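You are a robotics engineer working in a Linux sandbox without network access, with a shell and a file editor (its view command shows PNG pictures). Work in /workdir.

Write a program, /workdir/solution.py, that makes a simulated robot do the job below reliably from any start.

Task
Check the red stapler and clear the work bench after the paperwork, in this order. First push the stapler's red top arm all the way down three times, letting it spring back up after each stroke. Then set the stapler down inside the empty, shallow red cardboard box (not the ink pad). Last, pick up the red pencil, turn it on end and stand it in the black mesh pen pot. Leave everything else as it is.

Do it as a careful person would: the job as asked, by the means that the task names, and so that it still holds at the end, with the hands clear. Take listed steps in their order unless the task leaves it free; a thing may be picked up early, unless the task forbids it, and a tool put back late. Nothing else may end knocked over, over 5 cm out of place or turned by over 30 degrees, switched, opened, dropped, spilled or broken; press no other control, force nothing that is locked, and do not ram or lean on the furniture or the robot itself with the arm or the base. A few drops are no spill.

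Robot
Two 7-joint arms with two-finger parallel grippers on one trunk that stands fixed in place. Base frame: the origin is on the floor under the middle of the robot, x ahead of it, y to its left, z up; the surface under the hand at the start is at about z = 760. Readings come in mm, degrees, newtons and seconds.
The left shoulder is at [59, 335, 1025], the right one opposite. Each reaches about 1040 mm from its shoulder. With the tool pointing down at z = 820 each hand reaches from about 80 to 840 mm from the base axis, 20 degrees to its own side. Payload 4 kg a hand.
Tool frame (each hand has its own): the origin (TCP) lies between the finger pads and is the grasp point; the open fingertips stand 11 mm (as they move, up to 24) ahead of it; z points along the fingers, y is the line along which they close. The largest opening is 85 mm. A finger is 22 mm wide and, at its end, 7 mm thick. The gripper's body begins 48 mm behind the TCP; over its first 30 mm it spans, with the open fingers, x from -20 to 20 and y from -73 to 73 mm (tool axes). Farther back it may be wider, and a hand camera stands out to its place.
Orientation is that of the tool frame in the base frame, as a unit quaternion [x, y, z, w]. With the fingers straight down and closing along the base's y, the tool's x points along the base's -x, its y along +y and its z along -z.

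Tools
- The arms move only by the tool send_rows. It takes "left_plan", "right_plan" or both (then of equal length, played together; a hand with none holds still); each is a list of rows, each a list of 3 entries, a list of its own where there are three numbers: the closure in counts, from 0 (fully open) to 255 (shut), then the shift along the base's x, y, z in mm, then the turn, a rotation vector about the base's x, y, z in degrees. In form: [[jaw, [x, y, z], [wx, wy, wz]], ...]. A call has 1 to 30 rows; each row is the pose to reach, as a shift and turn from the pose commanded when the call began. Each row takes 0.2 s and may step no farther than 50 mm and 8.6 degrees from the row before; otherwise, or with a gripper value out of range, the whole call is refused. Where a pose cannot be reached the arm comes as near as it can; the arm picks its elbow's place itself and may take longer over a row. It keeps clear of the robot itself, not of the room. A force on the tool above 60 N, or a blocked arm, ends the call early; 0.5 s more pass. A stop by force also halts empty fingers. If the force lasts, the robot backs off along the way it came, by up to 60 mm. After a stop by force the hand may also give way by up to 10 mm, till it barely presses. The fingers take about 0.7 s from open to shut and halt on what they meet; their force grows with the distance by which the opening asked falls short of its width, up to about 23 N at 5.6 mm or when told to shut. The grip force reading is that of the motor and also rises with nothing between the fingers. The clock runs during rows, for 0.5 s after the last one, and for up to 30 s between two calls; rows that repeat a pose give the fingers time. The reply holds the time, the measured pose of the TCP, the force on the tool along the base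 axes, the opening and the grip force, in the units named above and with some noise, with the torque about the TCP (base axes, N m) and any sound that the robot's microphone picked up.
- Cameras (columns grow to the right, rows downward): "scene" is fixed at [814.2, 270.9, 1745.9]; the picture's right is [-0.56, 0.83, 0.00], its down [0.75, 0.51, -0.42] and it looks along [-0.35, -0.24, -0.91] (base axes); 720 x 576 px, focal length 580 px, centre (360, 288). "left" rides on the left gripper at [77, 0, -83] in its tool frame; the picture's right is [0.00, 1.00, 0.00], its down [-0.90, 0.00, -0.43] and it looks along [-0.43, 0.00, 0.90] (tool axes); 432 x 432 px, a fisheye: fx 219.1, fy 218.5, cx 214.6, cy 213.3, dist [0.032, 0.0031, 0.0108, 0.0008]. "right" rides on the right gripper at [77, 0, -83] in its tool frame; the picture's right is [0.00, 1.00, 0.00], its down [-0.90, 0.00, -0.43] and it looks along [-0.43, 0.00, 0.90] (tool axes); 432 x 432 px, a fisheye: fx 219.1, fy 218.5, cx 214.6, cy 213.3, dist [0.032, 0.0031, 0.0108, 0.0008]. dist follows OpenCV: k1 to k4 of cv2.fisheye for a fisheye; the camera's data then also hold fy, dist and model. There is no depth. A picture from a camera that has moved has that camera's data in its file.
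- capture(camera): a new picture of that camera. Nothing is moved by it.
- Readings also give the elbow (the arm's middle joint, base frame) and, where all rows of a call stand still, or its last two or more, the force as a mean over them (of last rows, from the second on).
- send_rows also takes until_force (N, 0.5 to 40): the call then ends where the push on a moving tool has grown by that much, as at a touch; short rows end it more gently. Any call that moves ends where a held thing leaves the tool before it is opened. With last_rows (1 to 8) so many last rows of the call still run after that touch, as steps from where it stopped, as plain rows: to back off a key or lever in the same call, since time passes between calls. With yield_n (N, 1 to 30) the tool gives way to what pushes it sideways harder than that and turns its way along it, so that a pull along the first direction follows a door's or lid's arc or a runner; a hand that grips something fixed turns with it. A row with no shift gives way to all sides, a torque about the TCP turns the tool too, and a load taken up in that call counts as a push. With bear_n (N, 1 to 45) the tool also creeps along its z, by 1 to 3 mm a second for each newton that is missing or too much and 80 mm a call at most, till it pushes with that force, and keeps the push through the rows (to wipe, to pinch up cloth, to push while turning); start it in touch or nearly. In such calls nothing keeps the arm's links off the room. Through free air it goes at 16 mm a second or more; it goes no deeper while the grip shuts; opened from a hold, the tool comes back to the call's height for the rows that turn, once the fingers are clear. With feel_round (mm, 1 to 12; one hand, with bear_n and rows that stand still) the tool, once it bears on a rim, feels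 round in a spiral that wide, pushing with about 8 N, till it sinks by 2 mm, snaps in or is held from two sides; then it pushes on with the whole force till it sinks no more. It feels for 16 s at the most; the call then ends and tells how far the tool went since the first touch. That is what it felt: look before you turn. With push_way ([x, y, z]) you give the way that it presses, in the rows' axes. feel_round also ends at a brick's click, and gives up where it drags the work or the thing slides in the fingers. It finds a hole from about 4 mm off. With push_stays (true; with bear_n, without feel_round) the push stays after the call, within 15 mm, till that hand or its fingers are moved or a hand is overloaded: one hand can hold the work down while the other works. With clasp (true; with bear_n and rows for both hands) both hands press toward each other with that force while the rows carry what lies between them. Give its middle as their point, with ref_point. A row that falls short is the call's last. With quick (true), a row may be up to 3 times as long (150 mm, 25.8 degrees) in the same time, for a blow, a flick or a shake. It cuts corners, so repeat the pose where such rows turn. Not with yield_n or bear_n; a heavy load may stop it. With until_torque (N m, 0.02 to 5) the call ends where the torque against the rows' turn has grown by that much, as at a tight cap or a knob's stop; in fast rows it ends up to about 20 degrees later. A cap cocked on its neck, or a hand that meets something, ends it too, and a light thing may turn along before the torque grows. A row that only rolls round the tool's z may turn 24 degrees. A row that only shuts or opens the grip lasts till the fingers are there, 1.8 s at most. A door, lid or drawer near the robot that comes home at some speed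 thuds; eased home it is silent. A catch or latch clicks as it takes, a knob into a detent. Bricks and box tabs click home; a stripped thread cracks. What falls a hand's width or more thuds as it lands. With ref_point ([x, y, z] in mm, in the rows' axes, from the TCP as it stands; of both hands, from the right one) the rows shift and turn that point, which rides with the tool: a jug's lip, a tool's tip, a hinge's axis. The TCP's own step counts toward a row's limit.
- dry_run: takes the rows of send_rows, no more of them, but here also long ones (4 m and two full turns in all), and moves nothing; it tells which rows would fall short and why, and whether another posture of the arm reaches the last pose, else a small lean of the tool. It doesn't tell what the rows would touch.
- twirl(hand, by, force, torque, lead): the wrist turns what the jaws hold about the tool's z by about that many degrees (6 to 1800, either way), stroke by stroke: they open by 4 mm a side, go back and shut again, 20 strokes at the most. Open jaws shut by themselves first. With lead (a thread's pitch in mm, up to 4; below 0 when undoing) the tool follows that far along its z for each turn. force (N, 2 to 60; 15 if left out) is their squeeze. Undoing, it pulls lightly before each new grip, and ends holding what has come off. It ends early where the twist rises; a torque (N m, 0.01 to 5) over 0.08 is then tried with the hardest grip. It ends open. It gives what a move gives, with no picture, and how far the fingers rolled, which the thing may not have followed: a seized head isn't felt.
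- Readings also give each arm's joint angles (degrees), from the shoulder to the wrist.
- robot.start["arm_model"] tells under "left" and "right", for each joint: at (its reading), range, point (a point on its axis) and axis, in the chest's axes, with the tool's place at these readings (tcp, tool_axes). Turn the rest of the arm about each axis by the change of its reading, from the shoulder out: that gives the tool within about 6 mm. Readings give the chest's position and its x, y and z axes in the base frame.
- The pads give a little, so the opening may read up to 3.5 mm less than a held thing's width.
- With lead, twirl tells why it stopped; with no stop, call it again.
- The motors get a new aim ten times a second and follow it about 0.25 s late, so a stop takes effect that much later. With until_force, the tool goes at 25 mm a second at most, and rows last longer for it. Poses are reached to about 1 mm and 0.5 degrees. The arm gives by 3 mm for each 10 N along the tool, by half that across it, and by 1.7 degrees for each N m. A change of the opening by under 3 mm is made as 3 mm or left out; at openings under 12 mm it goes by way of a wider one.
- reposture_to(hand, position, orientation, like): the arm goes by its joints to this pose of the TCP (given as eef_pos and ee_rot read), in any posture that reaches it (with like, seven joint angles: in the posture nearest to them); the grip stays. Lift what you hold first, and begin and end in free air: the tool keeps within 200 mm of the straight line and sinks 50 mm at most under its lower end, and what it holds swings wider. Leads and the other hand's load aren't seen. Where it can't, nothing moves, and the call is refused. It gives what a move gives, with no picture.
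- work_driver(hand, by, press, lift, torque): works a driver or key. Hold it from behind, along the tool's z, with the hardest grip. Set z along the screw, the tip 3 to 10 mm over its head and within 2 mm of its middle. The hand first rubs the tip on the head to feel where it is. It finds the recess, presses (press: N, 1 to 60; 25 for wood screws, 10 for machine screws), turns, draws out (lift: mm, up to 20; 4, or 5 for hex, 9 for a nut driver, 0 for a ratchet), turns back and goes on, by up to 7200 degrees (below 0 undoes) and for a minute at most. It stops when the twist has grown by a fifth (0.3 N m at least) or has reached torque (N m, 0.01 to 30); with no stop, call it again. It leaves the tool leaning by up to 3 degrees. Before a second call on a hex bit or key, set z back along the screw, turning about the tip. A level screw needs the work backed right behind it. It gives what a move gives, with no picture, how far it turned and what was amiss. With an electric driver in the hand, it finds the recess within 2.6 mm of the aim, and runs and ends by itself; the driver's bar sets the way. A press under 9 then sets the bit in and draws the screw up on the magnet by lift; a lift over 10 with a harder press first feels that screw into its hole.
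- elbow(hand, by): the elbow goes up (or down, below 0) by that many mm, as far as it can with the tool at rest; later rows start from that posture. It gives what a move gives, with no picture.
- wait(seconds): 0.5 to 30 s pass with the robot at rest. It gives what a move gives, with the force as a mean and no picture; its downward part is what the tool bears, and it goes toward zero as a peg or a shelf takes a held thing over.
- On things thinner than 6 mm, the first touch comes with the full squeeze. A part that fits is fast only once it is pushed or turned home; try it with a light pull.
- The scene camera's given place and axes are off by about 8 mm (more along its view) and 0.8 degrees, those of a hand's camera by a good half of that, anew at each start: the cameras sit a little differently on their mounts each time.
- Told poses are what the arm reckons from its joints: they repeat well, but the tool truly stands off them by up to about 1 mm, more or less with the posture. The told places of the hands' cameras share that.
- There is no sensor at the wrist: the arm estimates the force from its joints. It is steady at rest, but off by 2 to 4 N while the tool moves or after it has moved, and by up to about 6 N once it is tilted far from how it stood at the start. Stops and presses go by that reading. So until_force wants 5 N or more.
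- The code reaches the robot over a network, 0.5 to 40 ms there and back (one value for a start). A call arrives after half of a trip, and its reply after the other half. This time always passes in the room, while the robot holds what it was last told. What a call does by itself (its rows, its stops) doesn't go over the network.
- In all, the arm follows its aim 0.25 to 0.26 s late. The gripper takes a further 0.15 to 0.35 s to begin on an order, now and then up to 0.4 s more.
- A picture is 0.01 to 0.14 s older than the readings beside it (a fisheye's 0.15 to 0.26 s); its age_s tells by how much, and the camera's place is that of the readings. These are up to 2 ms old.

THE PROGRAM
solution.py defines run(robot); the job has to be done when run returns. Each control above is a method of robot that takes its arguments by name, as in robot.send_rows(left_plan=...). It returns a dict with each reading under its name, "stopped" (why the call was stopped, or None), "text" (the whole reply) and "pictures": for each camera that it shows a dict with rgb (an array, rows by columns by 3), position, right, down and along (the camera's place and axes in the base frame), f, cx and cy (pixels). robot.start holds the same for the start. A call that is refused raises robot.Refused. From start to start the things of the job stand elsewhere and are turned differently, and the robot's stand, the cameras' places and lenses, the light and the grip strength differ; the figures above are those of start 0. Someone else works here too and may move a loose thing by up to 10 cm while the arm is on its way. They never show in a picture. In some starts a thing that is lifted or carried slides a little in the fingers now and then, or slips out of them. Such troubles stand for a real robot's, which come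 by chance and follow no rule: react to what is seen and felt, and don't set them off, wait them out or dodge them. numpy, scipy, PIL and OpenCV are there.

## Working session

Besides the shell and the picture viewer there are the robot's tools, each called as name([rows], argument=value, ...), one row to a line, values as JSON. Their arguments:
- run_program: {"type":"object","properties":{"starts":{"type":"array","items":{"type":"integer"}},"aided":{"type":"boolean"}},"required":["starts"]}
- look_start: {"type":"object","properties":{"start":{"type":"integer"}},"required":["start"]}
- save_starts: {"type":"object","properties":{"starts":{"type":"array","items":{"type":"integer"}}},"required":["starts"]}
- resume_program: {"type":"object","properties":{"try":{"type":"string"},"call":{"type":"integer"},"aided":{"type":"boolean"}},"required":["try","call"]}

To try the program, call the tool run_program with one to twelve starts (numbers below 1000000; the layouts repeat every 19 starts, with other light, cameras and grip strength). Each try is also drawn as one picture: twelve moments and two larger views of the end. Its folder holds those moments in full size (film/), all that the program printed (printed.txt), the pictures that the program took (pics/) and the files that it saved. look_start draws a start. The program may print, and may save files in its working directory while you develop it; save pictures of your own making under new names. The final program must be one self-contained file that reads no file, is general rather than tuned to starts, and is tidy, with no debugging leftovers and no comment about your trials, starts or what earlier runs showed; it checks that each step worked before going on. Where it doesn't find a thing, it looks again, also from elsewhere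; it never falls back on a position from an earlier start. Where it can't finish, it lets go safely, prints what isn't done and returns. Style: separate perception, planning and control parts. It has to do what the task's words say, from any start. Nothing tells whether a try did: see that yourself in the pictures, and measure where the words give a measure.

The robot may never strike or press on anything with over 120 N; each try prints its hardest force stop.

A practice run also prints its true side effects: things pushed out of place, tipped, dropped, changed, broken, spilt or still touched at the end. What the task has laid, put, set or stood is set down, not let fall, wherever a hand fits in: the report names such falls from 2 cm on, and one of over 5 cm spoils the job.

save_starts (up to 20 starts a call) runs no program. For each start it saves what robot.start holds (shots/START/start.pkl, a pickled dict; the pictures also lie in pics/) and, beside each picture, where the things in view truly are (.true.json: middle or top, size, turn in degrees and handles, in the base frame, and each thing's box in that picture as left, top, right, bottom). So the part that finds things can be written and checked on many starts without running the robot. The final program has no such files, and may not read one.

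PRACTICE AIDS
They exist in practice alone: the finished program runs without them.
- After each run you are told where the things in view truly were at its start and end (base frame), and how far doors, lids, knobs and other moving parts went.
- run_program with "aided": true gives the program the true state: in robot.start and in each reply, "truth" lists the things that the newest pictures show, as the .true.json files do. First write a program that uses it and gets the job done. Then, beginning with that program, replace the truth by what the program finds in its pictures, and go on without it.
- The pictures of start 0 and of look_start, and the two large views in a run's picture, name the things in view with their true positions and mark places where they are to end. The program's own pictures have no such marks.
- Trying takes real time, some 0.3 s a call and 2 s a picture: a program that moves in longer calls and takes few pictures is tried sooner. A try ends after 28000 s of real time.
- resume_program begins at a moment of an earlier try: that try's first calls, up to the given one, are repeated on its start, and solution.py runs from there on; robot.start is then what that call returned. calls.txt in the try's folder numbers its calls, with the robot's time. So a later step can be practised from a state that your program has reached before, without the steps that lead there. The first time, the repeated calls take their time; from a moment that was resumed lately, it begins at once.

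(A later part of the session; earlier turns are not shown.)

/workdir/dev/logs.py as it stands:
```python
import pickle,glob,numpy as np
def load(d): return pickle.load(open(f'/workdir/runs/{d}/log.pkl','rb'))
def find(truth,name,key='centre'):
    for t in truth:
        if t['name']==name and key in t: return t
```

```bash
cd /workdir && cat parts/b1_view.py
```

```text
# ======================================================================================
# Perception
# ======================================================================================

WOOD = (1.0, 0.77, 0.55)


def balanced(rgb):
    """The colour planes, scaled so that the bench's wood has the colour WOOD."""
    planes = cv2.split(cv2.GaussianBlur(np.asarray(rgb, np.float32), (0, 0), 0.6))
    red, green, blue = planes
    hue = (green - blue) / (np.abs(red - blue) + 8)
    wood = (hue > 0.25) & (hue < 0.68) & (red - blue > 0.2 * red) & (red > 70)
    if wood.mean() < 0.02:
        return [plane / 200 for plane in planes]
    level = np.median(red[wood])
    return [plane * np.float32(share / level / np.median(plane[wood] / red[wood]))
            for plane, share in zip(planes, WOOD)]


class View:
    """A picture with its camera. The correction is a shift and a turn in the camera's axes."""

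    def __init__(self, picture, correction=np.zeros(6)):
        self.picture = picture
        self.fisheye = picture.get("model") == "fisheye"
        self.focal = np.array([picture["f"], picture.get("fy", picture["f"])], float)
        self.centre = np.array([picture["cx"], picture["cy"]], float)
        if self.fisheye:
            self.angles = np.linspace(0.0, 1.75, 400)
            powers = self.angles[:, None] ** np.array([2, 4, 6, 8])
            self.radii = self.angles * (1 + powers @ np.asarray(picture["dist"], float))
        self.set_correction(correction)

        red, green, blue = balanced(picture["rgb"])
        scale = np.maximum(red, blue) + 0.06
        self.brightness = np.log(red + 0.08)
        self.warmth = np.log(np.maximum(red - blue, 0) + 0.08)
        self.redness = (red - green) / scale
        self.crimson = np.minimum(red - 4 * green + 3 * blue, 1.5 * (red - blue)) / scale
        # The stapler's arm is paler and less crimson than the box, whose thin fringes are left out.
        shade = np.minimum(ramp(self.crimson, -0.2, 0.4), 1 - 0.7 * ramp(self.crimson, 0.5, 0.8))
        self.scarlet = cv2.morphologyEx(shade * ramp(green, 0.0, 0.25), cv2.MORPH_OPEN, np.ones((5, 5)))
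        self.blackness = ramp(np.minimum(1 - (red - blue) / (1 - WOOD[2]), 1.6 * (1 - red)), 0.3, 0.8)
        self.clear = np.ones(red.shape, np.uint8)
        if self.fisheye:
            rows, columns = np.indices(self.clear.shape)
            self.clear[np.hypot(columns - self.centre[0], rows - self.centre[1]) > 1.16 * self.focal[0]] = 0

    def set_correction(self, correction):
        told = np.array([self.picture[key] for key in ("right", "down", "along")], float).T
        self.position = np.array(self.picture["position"], float) + told @ correction[:3]
        self.axes = told @ Rotation.from_rotvec(correction[3:], degrees=True).as_matrix()

    def project(self, points):
        local = (points - self.position) @ self.axes
        if not self.fisheye:
            return self.centre + self.focal * local[..., :2] / np.maximum(local[..., 2:], 1e-3)
        aside = np.linalg.norm(local[..., :2], axis=-1) + 1e-9
        radius = np.interp(np.arctan2(aside, local[..., 2]), self.angles, self.radii)
        return self.centre + self.focal * local[..., :2] * (radius / aside)[..., None]

    def rays(self, pixels):
        flat = (pixels - self.centre) / self.focal
        radius = np.linalg.norm(flat, axis=-1, keepdims=True) + 1e-9
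        angle = np.interp(radius, self.radii, self.angles) if self.fisheye else np.arctan(radius)
        return np.concatenate([flat / radius * np.sin(angle), np.cos(angle)], axis=-1) @ self.axes.T

    def on_level(self, pixels, height):
        rays = self.rays(pixels)
        return self.position + rays * (height - self.position[2]) / rays[..., 2:]

    def mm_per_pixel(self, point):
        return np.linalg.norm(point - self.position) / self.focal[0]

    def sample(self, image, pixels):
        """The image's values at an array (rows, columns, 2) of pixels; NaN where hidden."""
        pixels = np.clip(pixels, -10, 5000).astype(np.float32)
        values = cv2.remap(image, pixels, None, cv2.INTER_LINEAR)
        values[cv2.remap(self.clear, pixels, None, cv2.INTER_NEAREST) == 0] = np.nan
        return values

    def outline(self, points, count=90):
        """Points along the outline of a convex body, as (first corner, second corner, share)."""
        offsets = points - self.position
        units = offsets / np.linalg.norm(offsets, axis=1, keepdims=True)
        frame = np.linalg.svd(units.mean(axis=0)[None])[2]
        depth = np.maximum(np.abs(offsets @ frame[0]), 1e-3)
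        flat = (offsets @ frame[1:].T / depth[:, None]).astype(np.float32)
        first = cv2.convexHull(flat, returnPoints=False)[:, 0]
        second = np.roll(first, -1)
        ends = np.concatenate([[0], np.cumsum(np.linalg.norm(units[second] - units[first], axis=1))])
        spots = (np.arange(count) + 0.5) / count * ends[-1]
        edge = np.searchsorted(ends, spots) - 1
        return first[edge], second[edge], ((spots - ends[edge]) / np.diff(ends)[edge])[:, None]

    def hide(self, points, margin=3):
        """Mark what lies behind a convex body as unseen."""
        if ((points - self.position) @ self.axes[:, 2]).max() < 0:
            return
        first, second, share = self.outline(points)
        rim = self.project(points[first] * (1 - share) + points[second] * share)
        rim = np.clip(rim, -3000, 3000).round().astype(np.int32)
        cv2.fillPoly(self.clear, [rim], 0)
        cv2.polylines(self.clear, [rim], True, 0, 2 * margin)


class Grid:
    """A level grid of points; rows run along the base's x and columns along its y."""

    def __init__(self, low, high, step, height):
        self.low, self.step = np.array(low[:2], float), step
        xs, ys = (np.arange(a, b, step) for a, b in zip(low[:2], high[:2]))
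        self.points = np.stack(np.meshgrid(xs, ys, [height], indexing="ij"), axis=-1)[:, :, 0]

    def seen_by(self, view, image):
        """The image laid out on the grid; NaN where it is hidden or seen too flatly."""
        values = view.sample(image, view.project(self.points))
        offsets = view.position - self.points
        values[offsets[..., 2] < 0.5 * np.linalg.norm(offsets, axis=-1)] = np.nan
        return values

    def point(self, row, column):
        return np.array([*(self.low + self.step * np.array([row, column])), self.points[0, 0, 2]])


def matched_pixels(first, second):
    """Pixels of two views that show the same marks on the bench."""
    middle = (first.position + second.position) / 2
    grid = Grid(middle - 330, middle + 330, 1.0, BENCH_Z)
    maps = [grid.seen_by(view, view.brightness) for view in (first, second)]
    half, search = 13, 22
    size = 2 * half + 9
    usable = cv2.erode(np.isfinite(maps[0] + maps[1]).astype(np.uint8), np.ones((size, size), np.uint8))
    border = half + search + 1
    usable = np.pad(usable[border:-border, border:-border], border)
    maps = [np.nan_to_num(m, nan=0.0) for m in maps]
    maps = [cv2.GaussianBlur(m, (0, 0), 1.0) - cv2.GaussianBlur(m, (0, 0), 8.0) for m in maps]
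    corners = cv2.goodFeaturesToTrack(maps[0], 250, 0.002, 9, mask=usable, blockSize=9)
    pairs = []
    for column, row in [] if corners is None else corners[:, 0].astype(int):
        patch = maps[0][row - half:row + half + 1, column - half:column + half + 1]
        wide = half + search
        fits = cv2.matchTemplate(maps[1][row - wide:row + wide + 1, column - wide:column + wide + 1],
                                 patch, cv2.TM_CCOEFF_NORMED)
        i, j = np.unravel_index(fits.argmax(), fits.shape)
        if fits[i, j] > 0.75 and 0 < i < 2 * search and 0 < j < 2 * search:
            shift = (i - search + peak_offset(*fits[i - 1:i + 2, j]),
                     j - search + peak_offset(*fits[i, j - 1:j + 2]))
            pairs.append([first.project(grid.point(row, column)),
                          second.project(grid.point(row + shift[0], column + shift[1]))])
    return np.array(pairs).reshape(-1, 2, 2)


def peak_offset(before, peak, after):
    return np.clip(0.5 * (after - before) / np.maximum(2 * peak - before - after, 1e-6), -0.5, 0.5)


def calibrate(views, known=()):
    """How a camera sits on its mount, from marks on the bench that its views share with each other
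    or with known views. Gives the correction and the number of marks that agree with it."""
    pairs = [*itertools.combinations(views, 2), *itertools.product(known, views)]
    matches = [(a, b, matched_pixels(a, b)) for a, b in pairs]

    def gaps(values):
        for view in views:
            view.set_correction(values[:6])
        parts = []
        for a, b, pixels in matches:
            gap = a.on_level(pixels[:, 0], BENCH_Z + values[6]) - b.on_level(pixels[:, 1], BENCH_Z + values[6])
            parts.append(gap[:, :2])
        return np.concatenate(parts)

    spread = np.array([4, 4, 4, 0.45, 0.45, 0.45, 1] if views[0].fisheye else [8, 8, 12, 0.8, 0.8, 0.8, 0.1])
    values = np.zeros(7)
    for tolerance in (30.0, 12.0, 6.0, 3.0, 1.5, 1.0, 0.7, 0.7):
        weights = 1 / (1 + (gaps(values) ** 2).sum(axis=1, keepdims=True) / tolerance ** 2)
        values = optimize.least_squares(
            lambda v: np.concatenate([(gaps(v) * weights).ravel() / 2, v / spread]), values).x
    return values[:6], int((np.linalg.norm(gaps(values), axis=1) < 1.5).sum())
```

```bash
cd /workdir && cat parts/b2_things.py
```

```text
def oblong(length, width):
    return lambda along, across: (np.abs(along) < length / 2) & (np.abs(across) < width / 2)


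def disc(radius):
    return lambda along, across: np.hypot(along, across) < radius


def likely_places(region, step, yaws, layers, count=3):
    """Best places for a template made of layers (height, map of a grid, inner and outer shape):
    the map is high in the inner shape and low between the two."""
    grids = [Grid(*region, step, BENCH_Z + layer[0]) for layer in layers]
    maps = [layer[1](grid).astype(np.float32) for layer, grid in zip(layers, grids)]
    offsets = step * (np.indices((2 * int(115 / step) + 1,) * 2) - int(115 / step))
    best = np.full(maps[0].shape, -np.inf)
    best_yaw = np.zeros(maps[0].shape)
    for yaw in yaws:
        along, across = (np.tensordot(heading(a)[:2], offsets, 1) for a in (yaw, yaw + 90))
        score = 0.0
        for values, (_, _, inner, outer) in zip(maps, layers):
            inside, around = inner(along, across), outer(along, across) & ~inner(along, across)
            kernel = (inside / inside.sum() - around / around.sum()).astype(np.float32)
            score = score + cv2.filter2D(values, -1, kernel, borderType=cv2.BORDER_CONSTANT) / len(layers)
        best_yaw[score > best] = yaw
        best = np.maximum(best, score)
    places = []
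    for _ in range(count):
        row, column = np.unravel_index(best.argmax(), best.shape)
        if best[row, column] < 0.15:
            break
        point = grids[0].point(row, column)
        places.append(Frame.level([*point[:2], BENCH_Z], best_yaw[row, column]))
        best[np.linalg.norm(grids[0].points - point, axis=2) < 35] = -np.inf
    return places


def thin_parts(image, size):
    """How far each pixel stands out from all that is wider than the size."""
    return cv2.morphologyEx(image, cv2.MORPH_TOPHAT, cv2.getStructuringElement(cv2.MORPH_ELLIPSE, (size, size)))


def nearest_edges(view, image, contrast, pixels, normals, reach):
    """For each pixel: the way to the best edge along its normal, how clear that edge is (0 to 1),
    and whether the pixel is in view."""
    offsets = np.arange(-reach - 2.5, reach + 2.6, 0.5)
    profiles = view.sample(image, pixels[:, None] + normals[:, None] * offsets[:, None])
    means = np.lib.stride_tricks.sliding_window_view(profiles, 5, axis=1).mean(axis=2)
    response, offsets = contrast(means[:, :-6], means[:, 6:]), offsets[5:-5]
    seen = np.isfinite(response[:, np.abs(offsets) <= 1]).all(axis=1)
    response = np.nan_to_num(response)
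    peak = (response * (1 - 0.3 * np.abs(offsets) / reach))[:, 1:-1].argmax(axis=1) + 1
    before, strength, after = (response[np.arange(len(peak)), peak + k] for k in (-1, 0, 1))
    return offsets[peak] + 0.5 * peak_offset(before, strength, after), ramp(strength, 0.3, 1.0) * seen, seen


def fit_outline(view, image, contrast, body, guess, spread, reach, least):
    """Moves a convex body till its outline lies on the image's edges. The spread tells how free
    it is along and about its own axes, the reach how far off the guess may be. The score is
    that of the worse of its two level directions, and drops if less than the least share is seen."""
    spread = np.array(spread, float)
    free = np.flatnonzero(spread)
    step = np.zeros(6)
    scale = view.mm_per_pixel(guess.place(body.mean(axis=0)))
    for pixel_reach in np.ceil(np.geomspace(max(3.0, reach / scale), 3.0, 7)):
        frame = guess.moved(step)
        first, second, share = view.outline(frame.place(body))
        rim = body[first] * (1 - share) + body[second] * share
        pixels = view.project(frame.place(rim))
        tangents = view.project(frame.place(rim + 0.01 * (body[second] - body[first]))) - pixels
        normals = tangents[:, ::-1] * [1, -1] / (np.linalg.norm(tangents, axis=1, keepdims=True) + 1e-9)
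        normals *= np.sign(((pixels - pixels.mean(axis=0)) * normals).sum())
        misses, trust, seen = nearest_edges(view, image, contrast, pixels, normals, pixel_reach)
        slopes = np.stack([((view.project(guess.moved(step + nudge).place(rim)) - pixels) * normals).sum(axis=1)
                           for nudge in 0.1 * np.eye(6)[free]], axis=1) / 0.1
        change = np.zeros(len(free))
        for tolerance in (pixel_reach, pixel_reach / 2, pixel_reach / 3):
            weights = trust / (1 + ((misses - slopes @ change) / tolerance) ** 2)
            change = np.linalg.solve((slopes.T * weights) @ slopes + np.diag(spread[free] ** -2.0),
                                     slopes.T @ (weights * misses) - step[free] / spread[free] ** 2)
        step[free] += change
    agreement = trust * np.exp(-0.5 * ((misses - slopes @ change) / (1.0 + 0.4 / scale)) ** 2)
    facing = slopes[:, :2] ** 2 / ((slopes[:, :2] ** 2).sum(axis=1, keepdims=True) + 1e-9)
    scores = agreement @ facing / np.maximum(seen @ facing, least * facing.sum(axis=0) + 1e-9)
    return replace(guess.moved(step), score=float(scores.min()))


def best_of(frames):
    return max(frames, key=lambda frame: frame.score, default=None)


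class Stapler:
    """Origin under its middle, x towards its nose. It is seen by its red top arm."""

    NAME = "stapler"
    SURE = 0.6
    # Cross-sections of the arm: place along it, half width, lower and upper edge.
    SECTIONS = np.array([
        (-72.1, 10.8, 23.5, 40.1), (-68.3, 16.7, 26.5, 42.2), (-50, 17.7, 29.5, 46.3), (-21, 18.1, 35.5, 53.1),
        (16, 18.6, 38.5, 58.3), (44, 17.5, 43.5, 57.6), (60.3, 16, 44.5, 56.8), (65, 12, 44, 56.1),
        (67, 5, 43.5, 54.7)])
    PROFILE = np.array([(1.0, 0.0), (0.99, 0.54), (0.92, 0.75), (0.5, 1.0)])    # shares of width, height
    ARM = np.array([(along, side * half * wide, low + (high - low) * tall)
                    for (along, half, low, high), (wide, tall), side
                    in itertools.product(SECTIONS, PROFILE, (-1, 1))])
    BASE = lattice((-75, -25, 25, 75), (-19, 19), (0, 12))
    BODY = np.vstack([ARM, BASE])
    STANDING, ASKEW, HELD = (30, 30, 1, 0, 0, 20), (20, 20, 6, 4, 8, 15), (15, 1.5, 5, 0.5, 5, 1.5)

    @staticmethod
    def contrast(inside, outside):
        return (inside - outside) / 0.15

    @classmethod
    def fit(cls, view, guess, least=0.3, spread=STANDING):
        return fit_outline(view, view.scarlet, cls.contrast, cls.ARM, guess, spread, 10.0, least)

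    @classmethod
    def fit_held(cls, view, guess):
        """In the fingers it may have slid along itself or swung about the pads."""
        fitted = cls.fit(view, guess, spread=cls.HELD)
        if fitted.score > 0.8:
            return fitted
        return best_of([fitted] + [cls.fit(view, guess.moved((slide, 0, 0, 0, swing, 0)), spread=cls.HELD)
                                   for slide in (-14, 0, 14) for swing in (-10, 0, 10)])

    @classmethod
    def find(cls, view, region, least=0.85):
        """It stands on the bench, or else askew on something low."""
        def colours(grid):
            coloured = ramp(view.crimson, 0.0, 0.25) - ramp(view.crimson, 0.55, 0.68)
            return np.nan_to_num(grid.seen_by(view, coloured), nan=0.3)

        places = likely_places(region, 3.0, np.arange(0, 180, 7.5),
                               [(45, colours, oblong(138, 32), oblong(180, 75))])
        places = [place.turned(turn) for place in places for turn in (0, 180)]
        standing = best_of(cls.fit(view, place, least) for place in places)
        if standing and standing.score < 0.7:
            propped = best_of(cls.fit(view, place.moved((0, 0, lift, 0, pitch, 0)), least, cls.ASKEW)
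                              for place in places[:2] for lift, pitch in ((4, 0), (15, -10), (15, 10), (26, 0)))
            if propped.score > standing.score + 0.15:
                return propped
        return standing and standing.moved((0, 0, BENCH_Z - standing.position[2], 0, 0, 0))


class Box:
    """Origin under its middle, x along its length."""

    NAME = "box"
    SURE = 0.55
    LENGTH, WIDTH, HEIGHT, WALL, FLOOR = 170.0, 112.0, 26.0, 3.0, 4.0
    BODY = np.vstack([lattice((-84, 84), (-53.5, 53.5), (0,)), lattice((-85, 85), (-56.5, 56.5), (24.5,))])

    @staticmethod
    def contrast(inside, outside):
        return (inside - outside) / 0.5 * ramp(inside, 0.2, 0.45)

    @classmethod
    def fit(cls, view, guess, least=0.2):
        return fit_outline(view, view.crimson, cls.contrast, cls.BODY, guess, (30, 30, 1, 0, 0, 20), 16.0, least)

    @classmethod
    def find(cls, view, region, least=0.7):
        def colours(grid):
            return np.nan_to_num(grid.seen_by(view, ramp(view.crimson, 0.1, 0.6)), nan=0.4)

        places = likely_places(region, 4.0, np.arange(0, 180, 7.5),
                               [(16, colours, oblong(cls.LENGTH, cls.WIDTH), oblong(200, 150))])
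        return best_of(cls.fit(view, place.turned(turn), least) for place in places for turn in (0, 90))

    @classmethod
    def contains(cls, box, stapler):
        inside = np.array([cls.LENGTH, cls.WIDTH]) / 2 - cls.WALL
        return bool((np.abs(box.local(stapler.place(Stapler.BASE))[:, :2]) < inside + 2.5).all())


class Pot:
    """Origin under its middle."""

    NAME = "pen pot"
    SURE = 0.55
    RADIUS, HEIGHT, FLOOR, PENS_HEIGHT = 40.0, 98.0, 4.0, 132.0
    BODY = (RADIUS * heading(np.arange(0, 360, 7.5))[:, None] + np.outer((0, HEIGHT), UP)).reshape(-1, 3)

    @staticmethod
    def contrast(inside, outside):
        return (outside - inside) / 0.35

    @classmethod
    def fit(cls, view, guess, least=0.6):
        return fit_outline(view, view.brightness, cls.contrast, cls.BODY, guess, (20, 20, 0, 0, 0, 0), 8.0, least)

    @classmethod
    def find(cls, view, region, least=0.85):
        def blacks(grid):
            return np.nan_to_num(grid.seen_by(view, view.blackness), nan=0.3)

        layers = [(cls.FLOOR, blacks, disc(cls.RADIUS), disc(60)), (cls.HEIGHT, blacks, disc(cls.RADIUS), disc(50))]
        return best_of(cls.fit(view, place, least) for place in likely_places(region, 2.5, [0], layers, count=5))

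    @classmethod
    def pens_bearing(cls, view, pot):
        """Which way its pens lean: seen from above, they cover the wood that shows through the mesh."""
        bearings = np.arange(0, 360, 5.0)
        ring = pot.position + cls.HEIGHT * UP + np.arange(31, 37)[:, None, None] * heading(bearings)
        warmth = np.nan_to_num(view.sample(view.warmth, view.project(ring)), nan=-1.5).mean(axis=0)
        apart = np.abs(wrap(bearings[:, None] - bearings))
        within, beside = apart <= 15, (apart >= 30) & (apart <= 45)
        return float(bearings[((beside / beside.sum() - within / within.sum()) @ warmth).argmax()])


class Pencil:
    """Origin in the middle of its coloured part, x towards its bare point."""

    NAME = "pencil"
    SURE = 0.65
    HALF, POINT, RADIUS = 80, 14.0, 4.0
    BODY = lattice(np.linspace(-HALF - POINT, HALF + POINT, 12), (0,), (0,))
    FERRULE = (np.abs(np.arange(2 * HALF + 1) - 17) <= 7).astype(float)    # mm by mm from the eraser

    @classmethod
    def best_line(cls, view, guess, reach, grain, slide):
        """The line of the guess's x-y plane that runs along a crimson ridge, with the ridge's
        height and colour at each mm of it."""
        along = np.arange(-cls.HALF - slide, cls.HALF + slide + 1)
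        across = np.arange(-2 * reach - 8, 2 * reach + 8.01, grain)
        points = lattice(along, across, (0,)).reshape(len(along), len(across), 3)
        strip = view.sample(view.crimson, view.project(guess.place(points)))
        side = int(7 / grain)
        colours = strip[:, side:-side]
        heights = colours - np.fmax(strip[:, :-2 * side], strip[:, 2 * side:])
        ends = np.array(list(itertools.product(np.arange(-reach, reach + 0.01, grain), repeat=2)))
        middles, slopes = ends.mean(axis=1), (ends[:, 1] - ends[:, 0]) / (2 * cls.HALF)
        columns = np.round((middles[:, None] + slopes[:, None] * along - across[side]) / grain).astype(int)
        rows = np.arange(len(along))
        best = np.nan_to_num(np.clip(heights, 0, 1))[rows, columns].sum(axis=1).argmax()
        line = guess.moved((0, middles[best], 0, 0, 0, np.degrees(np.arctan(slopes[best]))))
        return line, heights[rows, columns[best]], colours[rows, columns[best]]

    @classmethod
    def fit(cls, view, guess, least=0.35, reach=10.0, slide=25):
        """Looks for it in the guess's x-y plane, so far across and along from the guess."""
        line = cls.best_line(view, guess, reach, 1.0, slide)[0]
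        line, heights, colours = cls.best_line(view, line, 2.0, 0.25, slide)
        ridge, red = ramp(heights, 0.1, 0.3), ramp(colours, 0.0, 0.25)
        shifts = np.arange(-slide, slide + 1)
        matches = np.array([np.correlate(np.nan_to_num(ridge - 0.5), 1 - ferrule)
                            - np.correlate(np.nan_to_num(red - 0.5), ferrule) - 0.05 * np.abs(shifts) - doubt
                            for ferrule, doubt in ((cls.FERRULE, 0.0), (cls.FERRULE[::-1], 1.5))])
        flipped, first = np.unravel_index(matches.argmax(), matches.shape)
        marks = (ridge * (0.6 + 0.4 * red))[first:first + len(cls.FERRULE)]
        score = np.nansum(marks) / max(np.isfinite(marks).sum(), least * len(marks))
        return replace(line.moved((shifts[first], 0, 0, 0, 0, 180 * flipped)), score=float(score))

    @classmethod
    def find(cls, view, region, least=0.85):
        def ridges(grid):
            return ramp(thin_parts(np.nan_to_num(grid.seen_by(view, view.crimson), nan=1.0), 9), 0.1, 0.5)

        places = likely_places(region, 2.0, np.arange(0, 180, 4),
                               [(cls.RADIUS, ridges, oblong(2 * cls.HALF, 7), oblong(2 * cls.HALF, 30))], count=4)
        return best_of(cls.fit(view, place.moved((0, 0, cls.RADIUS, 0, 0, 0)), least) for place in places)

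    @classmethod
    def standing_in(cls, view, pot):
        """How well the view shows it leaning on the pot's rim with its foot on the pot's floor."""
        feet = lattice(np.arange(-33, 34, 6), np.arange(-33, 34, 6), (Pot.FLOOR,))
        feet = feet[np.hypot(feet[:, 0], feet[:, 1]) < 36][:, None]
        ways = 34 * heading(np.arange(0, 360, 5.0)) + Pot.HEIGHT * UP - feet
        ways /= np.linalg.norm(ways, axis=2, keepdims=True)
        points = pot.position + feet[:, :, None] + ways[:, :, None] * np.arange(70, 146, 4.0)[:, None]
        redness = view.sample(view.redness, view.project(points.reshape(-1, *points.shape[2:])))
        return float(ramp(np.nan_to_num(redness), 0.35, 0.5).mean(axis=1).max())


THINGS = (Stapler, Box, Pot, Pencil)


def bare_spots(view, spots, length, width):
    """Those of the spots (frames) round which the view shows nothing but the bench's wood."""
    patch = lattice(np.linspace(-length / 2, length / 2, 41), np.linspace(-width / 2, width / 2, 21), (0,))
    pixels = view.project(np.array([spot.place(patch) for spot in spots]))
    colour, brightness = view.sample(view.crimson, pixels), view.sample(view.brightness, pixels)
    wood = (np.abs(colour - np.nanmedian(colour)) < 0.12) & (brightness > np.nanmedian(brightness) - 0.8)
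    glare = brightness > view.brightness.max() - 0.02
    return [spot for spot, share in zip(spots, (wood | glare).mean(axis=1)) if share > 0.99]


class Eyes:
    """Takes pictures and remembers where each thing was seen last."""

    def __init__(self, robot, arms):
        self.robot, self.arms = robot, arms
        self.corrections = {}
        self.things = {}

    def view(self, camera):
        """A new picture, with the hands masked out."""
        picture = self.robot.capture(camera=camera)["pictures"][camera]
        view = View(picture, self.corrections.get(camera, np.zeros(6)))
        margin = 3 if camera in self.corrections else 14
        for hand in HANDS:
            parts = gripper_parts(self.arms.opening(hand)) + ([] if hand == camera else [HAND_OUTLINE])
            for part in parts:
                view.hide(self.arms.frame(hand).place(part), margin)
        return view

    def calibrate(self, camera, views, known=()):
        """Gives whether enough marks agree on the camera's correction."""
        correction, marks = calibrate(views, known)
        if marks >= 25:
            self.corrections[camera] = correction
        return marks >= 25

    def keep(self, kind, frame):
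        """Remember a sighting if it is a sure one."""
        if frame is None or frame.score < kind.SURE:
            return None
        self.things[kind] = frame
        return frame

    def scan(self, views, kinds):
        """Search the whole bench for these things. Gives those that were not found."""
        return [kind for kind in kinds
                if not self.keep(kind, best_of(filter(None, (kind.find(view, WORK_AREA) for view in views))))]

    def find_near(self, kind, view, **options):
        """Search round the place where a thing was seen last."""
        middle = self.things[kind].position[:2]
        return self.keep(kind, kind.find(view, (middle - 260, middle + 260), **options))

    def follow(self, kind, view):
        """Fit a thing that should still be about where it was, and may be partly hidden."""
        return self.keep(kind, kind.fit(view, self.things[kind]))

    def unmoved(self, kind, view, distance):
        """Whether a thing is still where it was seen last."""
        seen = kind.fit(view, self.things[kind])
        return seen.score >= kind.SURE and seen.near(self.things[kind], distance, 5)
```

```bash
cd /workdir && cat dev/wrap.py dev/n.sh dev/tplan.py dev/why.py dev/P.py; ls runs | tail -20
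```

```text
import builtins, inspect, pickle
np.set_printoptions(suppress=True, precision=1, linewidth=200)
_notes = open('notes.txt', 'w')
def note(*a): builtins.print(*a, file=_notes, flush=True)
def print(*a): builtins.print(*a); note('PRINT', *a)
_NAMES = {Stapler: 'stapler', Box: 'red card box', Pencil: 'pencil', Pot: 'pen pot'}
def _where(): return '/'.join([f.function for f in inspect.stack(0) if isinstance(f.frame.f_locals.get('self'), Job)][::-1][2:])
class _Proxy:
    def __init__(s, r): s.r = r; s.start = r.start; s.Refused = r.Refused; s.log = []; s.last = r.start; s.truth = []; s.n = 0; s.job = None
    def capture(s, camera):
        r = s.r.capture(camera=camera); s.n += 1; s.truth = r.get('truth', [])
        s.log.append((_where(), camera, r, {k: v for k, v in s.last.items() if k not in ('pictures', 'truth', 'text')}, s.job.eyes.corrections.get(camera), dict((k.NAME, (f.position, f.axes)) for k, f in s.job.eyes.things.items())))
        note('#%d pic %d %s %s' % (s.n, len(s.log) - 1, camera, _where())); return r
    def _done(s, h, r, what):
        s.last = r; s.n += 1
        note('#%d %.1f %s %s %s F%s op %.1f q%s %s %s [%s]' % (s.n, r['time'], h[0], what, np.array(r[h + '_eef_pos']), np.array(r[h + '_wrist_force']), r[h + '_opening'], np.array(r[h + '_joint angles']).round().astype(int), (r['stopped'] or '')[:90], r.get('heard', ''), _where().split('/')[-1])); return r
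    def send_rows(s, **k):
        h = 'left' if 'left_plan' in k else 'right'
        return s._done(h, s.r.send_rows(**k), '%d%s' % (len(k[h + '_plan']), 'g' if 'until_force' in k else ''))
    def wait(s, **k): return s._done('left', s.r.wait(**k), 'wait')
    def reposture_to(s, **k): return s._done(k['hand'], s.r.reposture_to(**k), 'swing')
def _err(K, f):
    if f is None: return 'none'
    n = _NAMES[K]; out = '%s %.2f at %s yaw %.0f' % (n, f.score, f.position, f.yaw)
    for t in _P.truth:
        if t['name'] == n and ('centre' in t or K is Pot):
            c = np.array(t.get('centre') or t['top']); y = t.get('yaw', 0) + (180 if K is Stapler else 90 if K is Box else 0)
            d = f.position - c + (6.5 * heading(y) if K is Pencil else 16 * UP if K is Stapler else 0)
            return out + ' ERR %s' % np.array([d @ heading(y), d @ heading(y + 90), d[2] if K in (Stapler, Pencil) else 0, 0 if K is Pot else wrap(f.yaw - y, 180 if K is Box else 360)]) + (' tilt %s' % t['tilt'] if t.get('tilt') else '')
    return out
def _patch(cls, name, show, classmethod_=False):
    f = getattr(cls, name)
    if classmethod_:
        def g(*a, **k):
            r = f(*a, **k); show(r, *a); return r
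        setattr(cls, name, staticmethod(g))
    else:
        def g(self, *a, **k):
            r = f(self, *a, **k); show(r, self, *a); return r
        setattr(cls, name, g)
_patch(Eyes, 'keep', lambda r, s, K, f: note('     keep' if r else '     REJECT', K.NAME if f is None else '', _err(K, f)))
_patch(Eyes, 'unmoved', lambda r, s, K, v, d: note('     unmoved', r, _err(K, K.fit(v, s.things[K])), 'was', s.things[K].position))
_patch(Eyes, 'calibrate', lambda r, s, c, *a: note('     calibrate', c, r, s.corrections.get(c)))
_patch(Stapler, 'fit_held', lambda r, v, g: note('     held', _err(Stapler, r), 'moved', g.local(r.position), 'pitch %.1f' % np.degrees(np.arcsin(r.axes[2, 0]))), True)
_patch(Pencil, 'standing_in', lambda r, *a: note('     standing_in %.2f' % r), True)
_patch(Pot, 'pens_bearing', lambda r, *a: note('     pens %.0f' % r), True)
_patch(Planner, 'choose', lambda r, *a: None if 'relay' in [f.function for f in inspect.stack(0)] else note('     plan', inspect.stack(0)[2].function, r and '%s %.1f' % (r.hand, r.cost)))
_fit = Pencil.fit
def _pfit(v, g, *a, **k):
    r = _fit(v, g, *a, **k)
    if abs(g.axes[2, 0]) > .5: note('     side', _err(Pencil, r), 'moved', g.local(r.position), 'x', g.axes.T @ r.axes[:, 0] * 57)
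    return r
Pencil.fit = staticmethod(_pfit)
def run(robot):
    global _P
    _P = _Proxy(robot); _P.job = Job(_P)
    try: _P.job.run()
    finally: pickle.dump(_P.log, open('log.pkl', 'wb'))
#!/bin/bash
# n.sh run from-pattern count
sed 's/ *q\[[^]]*\]//; s/stopped in row [0-9]* ([a-z]* hand): the force on the tool changed.*\[/TOUCH [/; s/  */ /g' runs/$1/notes.txt | awk -v p="$2" '$0~p{f=1} f' | grep -v "\[park\]\|plan reach\| pic " | cut -c1-140 | head -${3:-100}
from P import *
import os,time; os.chdir('/workdir')
from tab import truth
class Fake:
    def __init__(s,S):
        s.ch={h:Kinematics(S,h) for h in HANDS}; s.q={h:np.radians(S[h+'_joint angles']) for h in HANDS}
        s.p={h:pose_of(S[h+'_eef_pos'],-180*SIDE[h]) for h in HANDS}; s.home={}
    def pose(s,h): return s.p[h].copy()
    def joints(s,h): return s.q[h]
    def drive(s,h,*routes):
        for r in routes:
            for g in r:
                for p in np.linspace(s.p[h],g,1+row_count(g-s.p[h],20,4))[1:]:
                    s.q[h]=s.ch[h].follow(s.q[h][None],p[None,:3],tool_axes(p[3:4],p[4:5]))[0][0]
                s.p[h]=g.copy()
def things_of(s):
    T=list(truth(s).values()); t=lambda n: find(T,n) or find(T,n,'top')
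    xy=lambda n:(t(n).get('centre') or t(n)['top'])[:2]
    return {Stapler:Frame.level([*xy('stapler'),760],t('stapler')['yaw']+180),Box:Frame.level([*xy('red card box'),760],t('red card box')['yaw']+90),
      Pot:Frame.level([*xy('pen pot'),760],0),Pencil:Frame.level([*xy('pencil'),764],t('pencil')['yaw'])}
def trial(s,rng=None):
    S=pickle.load(open(f'shots/{s}/start.pkl','rb')); A=Fake(S); T=things_of(s); P=Planner(S,A,T); out=[]
    spots=bare_spots(mkview(('s','scene',S,S)),relay_spots(T[Pencil]),180,100)
    if rng is not None:
        K=THINGS[rng.integers(4)]; a=rng.uniform(0,360); T[K]=Frame.level(T[K].position+rng.uniform(40,100)*heading(a),T[K].yaw+rng.uniform(-50,50)); out.append(K.NAME+str(T[K].position[:2].round()))
    def park(h):
        p=A.pose(h); A.drive(h,[raised(p,max(0,950-p[2]))]); pl=P.reach(h,park_pose(h))
        if pl: A.drive(h,pl.move)
        else: out.append('noparkroute')
        q=A.home.setdefault(h,A.q[h].copy()); d=np.degrees(np.abs(q-A.q[h])).max()
        if d>15 or not pl: A.q[h]=q.copy(); A.p[h]=park_pose(h); out.append('swing%d'%d)
    def note(n,pl):
        if not pl: out.append(n+':NONE'); raise StopIteration
        out.append('%s:%s%.1f'%(n,pl.hand[0],pl.cost)); return pl
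    t0=time.time()
    try:
        for h in HANDS: park(h)
        if rng is None:
          for h in HANDS:
            for l in lookouts(h): pl=P.reach(h,l); A.drive(h,pl.move) if pl else out.append('nolookout')
            park(h)
        pl=note('press',P.press(HANDS)); A.drive(pl.hand,pl.look,pl.ready); out[-1]+='t%d'%pl.ready[-1][4]; park(pl.hand)
        goal=Frame.level(T[Box].position+4*UP,T[Box].yaw)
        def mv(hands,goal):
            pl=note('mv',P.move_stapler(hands,goal)); h=pl.hand; A.drive(h,pl.look,pl.grip,pl.lift); held=Frame.of_pose(pl.grip[-1]).holding(T[Stapler]); out[-1]+='t%d'%pl.grip[-1][4]
            pl=note('c',P.carry_stapler(h,held,goal)); A.drive(h,pl.carry,pl.place); T[Stapler]=Frame.of_pose(A.pose(h)).carrying(held); park(h)
        if not P.move_stapler(HANDS,goal):
            r=P.relay(spots,goal)
            if not r: note('relay',None)
            mv([r[0]],r[1])
        mv(HANDS,goal)
        pl=note('top',P.view_pot()); A.drive(pl.hand,pl.look); park(pl.hand)
        pl=note('pen',P.move_pencil(HANDS,-15)); h=pl.hand; A.drive(h,pl.look,pl.ready,pl.grip,pl.lift); held=Frame.of_pose(pl.grip[-1]).holding(T[Pencil]); out[-1]+='P' if held.axes[0,0]<0 else 'E'
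        pl=note('c',P.carry_pencil(h,held,-15)); A.drive(h,pl.carry); out[-1]+='h%d'%(pl.carry[0][2]-786)
        w=P.watch_pot(other_hand(h))
        if w: A.drive(w.hand,note('w',w).look); out[-1]+='t%d'%w.look[-1][4]
        else: out.append('NOWATCH')
        pl=note('ins',P.insert_pencil(h,held,-15)); A.drive(h,pl.carry,pl.place); p=A.pose(h); p[:3]-=90*tool_axes(p[3],p[4])[:,2]; A.drive(h,[p])
        for x in sorted(HANDS,key=lambda x:-A.pose(x)[2]): park(x)
    except StopIteration: pass
    print(s,'%.0fs'%(time.time()-t0),' '.join(out),flush=True)
if __name__=='__main__':
    if len(sys.argv)>1:
        rng=np.random.default_rng(int(sys.argv[1]))
        for s in range(38): trial(s%19,rng)
    else:
        for s in range(19): trial(s)
from tplan import *
def trace(A,P,h,route,obst=(),riders=FINGER_OUTLINE):
    o=other_hand(h); R=Rehearsal(P.chains[h],P.chains[o].skeleton(A.q[o][None])[0],{k:P.things[k] for k in obst},riders)
    q=A.q[h][None]; here=A.pose(h)
    for g in route:
        g=g.copy(); g[3]=here[3]+wrap(g[3]-here[3])
        mins=np.full(5,1e9); tr=0; er=0
        for p in np.linspace(here,g,1+row_count(g-here,40,8)):
            rot=tool_axes(p[3:4],p[4:5]); q2,e,pts=R.chain.follow(q,p[None,:3],rot); tr=max(tr,np.degrees(np.abs(q2-q)).max()); er=max(er,e[0]); q=q2
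            mins=np.minimum(mins,R.distances(q,pts,R.outline@rot.transpose(0,2,1)+p[None,None,:3],R.obstacles)[0])
        here=g; print(g.round(),'min',mins.round(),'tr %.0f er %.0f'%(tr,er),np.degrees(q[0]).round())
def setup(s):
    S=pickle.load(open(f'shots/{s}/start.pkl','rb')); A=Fake(S); T=things_of(s); P=Planner(S,A,T)
    for h in HANDS: A.drive(h,P.reach(h,park_pose(h)).move)
    return A,T,P
if __name__=='__main__':
    A,T,P=setup(0); print(np.degrees(P.chains['left'].limits).T, np.degrees(A.q['left']), np.degrees(A.q['right']))
    for l in lookouts('left'): trace(A,P,'left',way(A.pose('left'),l)); print()
    for s in (8,11,16):
        A,T,P=setup(s); pen=T[Pencil]; print(s,pen.position,pen.yaw,T[Pot].position)
        for turn in(0,180):
            end=pen.turned(turn); grip=pose_with(end.place(PINCH_SPOT),PINCH_POINT,end.yaw,-15.); lift=raised(grip,45)
            c,st=next(P.pencil_ways('right',lift,Frame.of_pose(grip).holding(pen),-15))
            trace(A,P,'right',[pose_of(pen.position+130*UP,end.yaw),grip,lift]+st['carry']+st['place'],(Pot,)); print()
import glob,pickle,sys; sys.path.insert(0,'/workdir/dev')
for f in sorted(glob.glob('/workdir/parts/[a-e]*.py')): exec(compile(open(f).read(),f,'exec'))
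from logs import load,find
np.set_printoptions(precision=2,suppress=True,linewidth=200)
def tframe(L,h): return Frame(np.array(L[h+'_eef_pos']),Rotation.from_quat(L[h+'_ee_rot']).as_matrix())
def mkview(e,corr=None):
    tag,c,r,L=e[:4]
    if corr is None and len(e)>4: corr=e[4]
    v=View(r['pictures'][c],np.zeros(6) if corr is None else corr)
    for h in HANDS:
        for part in gripper_parts(L[h+'_opening'])+([] if h==c else [HAND_OUTLINE]): v.hide(tframe(L,h).place(part),3 if corr is not None else 14)
    return v
RUNS=['004_start0']+['005_start%d'%s for s in (1,2,3,4,7,9,10,13)]
KINDS={'stapler':Stapler,'red card box':Box,'pencil':Pencil,'pen pot':Pot}
def err(n,s,t):
    c=np.array(t.get('centre') or t['top']); y=t['yaw']+(180 if n=='stapler' else 90 if n=='red card box' else 0)
    d=(s.position-c+(6.5*heading(y) if n=='pencil' else 0))[:2]
    return np.array([d@heading(y)[:2],d@heading(y+90)[:2],0 if n=='pen pot' else wrap(s.yaw-y,180 if n=='red card box' else 360)])
def draw(v,items,half=110,size=440,centre=None):
    im=v.picture['rgb'].copy(); im[v.clear==0]=im[v.clear==0]*.7+[0,0,50]; k=size/(2*half); pts=[]
    for K,f in items:
        if f is None: continue
        if K is Pencil: pts.append(v.project(f.place(lattice(np.linspace(-80,80,17),(-7,7),(0,)))))
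        else:
            W=f.place(K.ARM if K is Stapler else K.BODY); a,b,sh=v.outline(W,70); pts.append(v.project(W[a]*(1-sh)+W[b]*sh))
    c=np.array(centre if centre is not None else np.clip(pts[0].mean(0),half,np.array(im.shape[1::-1])-half) if pts else (216,216),float)
    im=cv2.warpAffine(im,np.array([[k,0,size/2-k*c[0]],[0,k,size/2-k*c[1]]]),(size,size),flags=cv2.INTER_CUBIC)
    for P in pts:
        for q in P: cv2.circle(im,tuple(np.clip((q-c)*k+size/2,-99,2000).round().astype(int).tolist()),1,(0,255,0),-1)
    return im
def sheet(ims,n=4,out='/workdir/dev/m.png',labels=None):
    ims=[i.copy() for i in ims]
    for i,l in zip(ims,labels or []): cv2.putText(i,l,(4,16),0,.5,(255,255,0),1)
    while len(ims)%n: ims.append(ims[0]*0)
    cv2.imwrite(out,np.vstack([np.hstack(ims[i:i+n]) for i in range(0,len(ims),n)])[...,::-1])
005_start13
005_start2
005_start3
005_start4
005_start7
005_start9
007_start0
007_start12
007_start5
007_start8
008_start0
008_start1
008_start5
008_start8
009_start1
009_start10
009_start2
009_start3
009_start4
009_start9
```

```bash
cd /workdir && grep -n "" runs/009_start10/notes.txt | awk -F: '$0~/#185 /{f=1} f' | cut -c1-220 | head -60
```

```text
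276:#185 pic 37 right box_stapler/move_stapler/view_held_stapler
277:     held stapler 0.65 at [590.1   5.7 791.3] yaw 91 ERR [  1.7  -1.2 -10.7  -2. ] tilt 1 moved [ 5.7  1.6 -7.6] pitch 6.8
278:     keep  red card box 0.76 at [590.8   0.7 757.2] yaw 93 ERR [1.3 0.7 0.  0.3]
279:     plan carry_stapler right 2.3
280:#186 256.9 r 2 [588.9   2.4 833.3] F[ 0.   1.4 -3.8] op 38.9 q[43 70 -1 31 24 96 51]   [move_stapler]
281:#187 257.8 r 2 [589.7   2.9 834.5] F[-0.2 -0.2 -2.9] op 38.9 q[42 70 -2 31 23 96 51]   [move_stapler]
282:#188 260.1 r 4g [589.3   2.  798.1] F[ 0.3  1.1 -1.7] op 38.9 q[42 72 -2 34 23 92 50] stopped in row 4 (right hand): the force on the tool changed by as much as was asked; the   [move_stapler]
283:#189 pic 38 right box_stapler/move_stapler/view_held_stapler
284:     held stapler 0.69 at [594.6  -1.4 768.7] yaw 97 ERR [-2.8 -4.4 -4.3  2.2] tilt 7 moved [-2.1 -3.9  6.8] pitch -4.3
285:     keep  red card box 0.70 at [591.7   1.1 757.6] yaw 93 ERR [2.  0.6 0.  0.1]
286:#190 261.5 r 2 [589.6   2.5 798.6] F[-0.1  0.9 -0.9] op 61.2 q[42 72 -2 32 23 93 50]   [let_go]
287:#191 264.0 r 10 [589.6   2.7 913.1] F[-0.2  0.9 -2.3] op 61.2 q[ 43  68  -1  21  24 108  56]   [move_stapler]
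288:#192 pic 39 right box_stapler
289:     REJECT  stapler 0.37 at [591.6  -1.5 768.6] yaw 95 ERR [-3.6 -1.3  4.6 -0.5]
290:PRINT Trying to set the stapler in the box: the stapler is not where it was set.
291:#193 265.2 r 3 [589.8   3.2 950. ] F[-0.3 -1.  -2. ] op 61.2 q[ 43  70   0   9  24 116  61]   [park]
292:#194 266.5 r 2 [589.2   2.5 950.1] F[-0.3 -0.8 -1.5] op 85.2 q[ 43  70   0  11  24 116  60]   [park]
293:     plan reach None
294:#195 268.1 r 5 [588.6   2.2 966.6] F[-1.2 -0.6 -0.2] op 85.2 q[ 44  69  22   9   4 117  63]   [park]
295:PRINT Trying to set the stapler in the box: the right arm fell short.
296:     plan reach None
297:#196 268.8 r 5 [588.3   0.9 972.3] F[-1.4  0.  -0.6] op 85.2 q[ 44  69  22   8   4 118  64]   [park]
298:PRINT Trying to set the stapler in the box: the right arm fell short.
299:     plan reach None
300:#197 269.6 r 5 [587.2   0.2 978. ] F[-1.6 -0.2 -0.9] op 85.2 q[ 44  68  22   8   5 118  64]   [park]
301:PRINT Trying to set the stapler in the box: the right arm fell short.
302:     plan reach None
303:#198 270.3 r 5 [585.5  -0.7 986.7] F[-0.9  2.2 -0.2] op 85.2 q[ 45  67  22  11   5 117  64]   [park]
304:PRINT Trying to set the stapler in the box: the right arm fell short.
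305:     plan reach None
306:#199 271.0 r 4 [585.2  -1.9 991.8] F[-1.1  1.  -1.1] op 85.2 q[ 44  67  23   9   5 118  64]   [park]
307:PRINT Trying to set the stapler in the box: the right arm fell short.
308:     plan reach None
309:#200 271.7 r 4 [583.7  -2.9 996.7] F[-0.7  0.9 -0.5] op 85.2 q[ 45  66  23   9   5 119  65]   [park]
310:PRINT Trying to clear the hands: the right arm fell short.
311:     plan reach None
312:#201 272.4 r 4 [ 583.2   -4.4 1001. ] F[ 0.3  0.3 -1.4] op 85.2 q[ 45  65  22  11   5 118  65]   [park]
313:PRINT Trying to clear the hands: the right arm fell short.
314:     plan reach None
315:#202 273.2 r 4 [ 581.9   -4.1 1006.1] F[-0.5  0.5 -1.2] op 85.2 q[ 45  65  23  10   5 119  65]   [park]
316:PRINT Trying to clear the hands: the right arm fell short.
317:     plan reach None
318:#203 273.9 r 4 [ 581.2   -5.1 1010.1] F[-0.1  1.1 -1.5] op 85.2 q[ 45  65  23  10   5 119  65]   [park]
319:PRINT Trying to clear the hands: the right arm fell short.
320:     plan reach None
321:#204 274.6 r 4 [ 580.4   -5.7 1014.3] F[-0.1  1.  -2.4] op 85.2 q[ 45  64  23  11   5 119  66]   [park]
322:PRINT Trying to clear the hands: the right arm fell short.
323:     plan reach None
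324:#205 275.3 r 4 [ 579.2   -7.  1018.2] F[ 0.3  0.9 -2.3] op 85.2 q[ 45  63  23  12   5 118  66]   [park]
325:PRINT Trying to clear the hands: the right arm fell short.
326:     plan reach None
327:#206 276.1 r 4 [ 579.2   -8.  1021.9] F[ 0.2  0.7 -2.6] op 85.2 q[ 45  63  23  12   5 119  66]   [park]
328:PRINT Trying to clear the hands: the right arm fell short.
329:     plan reach None
330:#207 276.8 r 3 [ 578.4   -9.  1025.6] F[ 0.2  0.2 -2.2] op 85.2 q[ 46  62  30  14  -1 117  67]   [park]
331:PRINT Trying to clear the hands: the right arm fell short.
332:     plan reach None
333:#208 277.5 r 3 [ 577.5   -9.9 1029.3] F[ 0.2  0.1 -2.6] op 85.2 q[ 46  62  30  14  -1 118  67]   [park]
334:PRINT Trying to clear the hands: the right arm fell short.
335:     plan reach None
```

```bash
cd /workdir && grep -v " pic " runs/009_start9/notes.txt | tail -150 | head -60 | cut -c1-200
```

```text
     keep  red card box 0.97 at [571.9 307.6 759. ] yaw 59 ERR [-0.7 -1.5  0.  -0.1]
     keep  pen pot 0.86 at [820.5 149.7 760. ] yaw 0 ERR [0.3 0.5 0.  0. ]
     keep  pencil 0.74 at [509.7 316.3 764. ] yaw 58 ERR [ 257.7 -316.3    0.  -105.8]
     plan move_pencil None
PRINT Trying to stand the pencil in the pot: the pencil is out of reach.
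     keep  stapler 0.95 at [570.5 305.2 773.6] yaw 62 ERR [-6.1 -3.   9.6  2.9]
     keep  red card box 0.96 at [571.9 307.6 758.9] yaw 59 ERR [-0.7 -1.5  0.  -0.1]
     keep  pen pot 0.86 at [820.5 149.7 760. ] yaw 0 ERR [0.3 0.5 0.  0. ]
     keep  pencil 0.74 at [509.6 316.3 764. ] yaw 59 ERR [ 257.8 -316.3    0.  -105.4]
     plan view_pot left 0.4
#121 172.2 l 15 [816.6 153.8 992.3] F[-0.4  1.8 -0.8] op 85.2 q[  4  47   1  58 -36  48  58]   [look_into_pot]
     plan reach left 0.2
#123 175.8 l 15 [ 400.1  400.1 1059.5] F[ 0.6  1.6 -0.7] op 85.2 q[-10   6   2  98   0  76 102]   [park]
     keep  pen pot 0.89 at [821.5 148.5 760. ] yaw 0 ERR [1.5 1.5 0.  0. ]
     pens 255
     keep  stapler 0.95 at [570.5 305.1 773.6] yaw 62 ERR [-6.2 -3.1  9.6  3. ]
     keep  red card box 0.96 at [571.9 307.6 758.9] yaw 59 ERR [-0.7 -1.5  0.  -0.1]
     keep  pen pot 0.86 at [820.5 149.6 760. ] yaw 0 ERR [0.4 0.5 0.  0. ]
     keep  pencil 0.74 at [509.6 316.3 764. ] yaw 58 ERR [ 257.9 -316.3    0.  -105.9]
     plan move_pencil None
PRINT Trying to stand the pencil in the pot: the pencil is out of reach.
     keep  stapler 0.95 at [570.1 305.3 773. ] yaw 62 ERR [-6.2 -2.7  9.   3. ]
     keep  red card box 0.97 at [571.9 307.6 758.9] yaw 59 ERR [-0.7 -1.5  0.  -0.1]
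     keep  pen pot 0.86 at [820.5 149.7 760. ] yaw 0 ERR [0.3 0.5 0.  0. ]
     keep  pencil 0.74 at [509.5 316.4 764. ] yaw 58 ERR [ 257.9 -316.3    0.  -105.8]
     plan view_pot left 0.4
#126 181.3 l 15 [816.9 153.2 992. ] F[-0.1  0.9 -2.3] op 85.2 q[  5  47   3  57 -36  48  58]   [look_into_pot]
     plan reach left 0.2
#128 184.8 l 15 [ 399.2  400.2 1060.4] F[ 0.2  1.9 -0.4] op 85.2 q[ -8   6   4  98   0  77 102]   [park]
     keep  pen pot 0.87 at [821.2 148.2 760. ] yaw 0 ERR [1.8 1.2 0.  0. ]
     pens 255
     keep  stapler 0.95 at [570.1 305.6 773.1] yaw 62 ERR [-6.  -2.6  9.1  2.9]
     keep  red card box 0.97 at [572.  307.6 758.9] yaw 59 ERR [-0.7 -1.5  0.  -0.1]
     keep  pen pot 0.86 at [820.5 149.7 760. ] yaw 0 ERR [0.3 0.5 0.  0. ]
     keep  pencil 0.75 at [509.6 316.3 764. ] yaw 58 ERR [ 257.8 -316.3    0.  -105.7]
     plan move_pencil None
PRINT Trying to stand the pencil in the pot: the pencil is out of reach.
     keep  stapler 0.95 at [570.2 305.4 773.4] yaw 62 ERR [-6.  -2.7  9.4  2.9]
     keep  red card box 0.96 at [571.9 307.6 758.9] yaw 59 ERR [-0.7 -1.5  0.  -0.1]
     keep  pen pot 0.86 at [820.5 149.7 760. ] yaw 0 ERR [0.3 0.5 0.  0. ]
     keep  pencil 0.75 at [509.9 316.1 764. ] yaw 58 ERR [ 257.5 -316.2    0.  -105.5]
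     plan view_pot left 0.4
#131 190.3 l 15 [816.9 153.8 992.6] F[ 0.6  1.7 -0.2] op 85.2 q[  4  48   2  57 -35  49  58]   [look_into_pot]
     plan reach left 0.2
#133 193.9 l 15 [ 400.   399.9 1059.2] F[1.2 0.5 0.4] op 85.2 q[-10   6   3  98  -1  76 103]   [park]
     keep  pen pot 0.89 at [821.4 148.2 760. ] yaw 0 ERR [1.8 1.4 0.  0. ]
     pens 255
     keep  stapler 0.95 at [569.9 305.1 773.7] yaw 62 ERR [-6.5 -2.6  9.7  3.2]
     keep  red card box 0.97 at [571.9 307.6 758.9] yaw 59 ERR [-0.7 -1.5  0.  -0.1]
     keep  pen pot 0.86 at [820.5 149.7 760. ] yaw 0 ERR [0.3 0.5 0.  0. ]
     keep  pencil 0.72 at [509.7 316.3 764. ] yaw 58 ERR [ 257.7 -316.3    0.  -105.5]
     plan move_pencil None
PRINT Trying to stand the pencil in the pot: the pencil is out of reach.
     keep  stapler 0.95 at [570.1 305.2 773.8] yaw 62 ERR [-6.3 -2.7  9.8  3.1]
     keep  red card box 0.96 at [571.9 307.6 758.9] yaw 59 ERR [-0.7 -1.5  0.  -0.1]
     keep  pen pot 0.86 at [820.5 149.7 760. ] yaw 0 ERR [0.3 0.5 0.  0. ]
     keep  pencil 0.73 at [509.7 316.3 764. ] yaw 58 ERR [ 257.7 -316.3    0.  -105.8]
     plan view_pot left 0.4
#136 199.4 l 15 [816.1 153.1 991.8] F[-0.4  2.  -0.5] op 85.2 q[  5  47   2  58 -37  48  58]   [look_into_pot]
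     plan reach left 0.2
```

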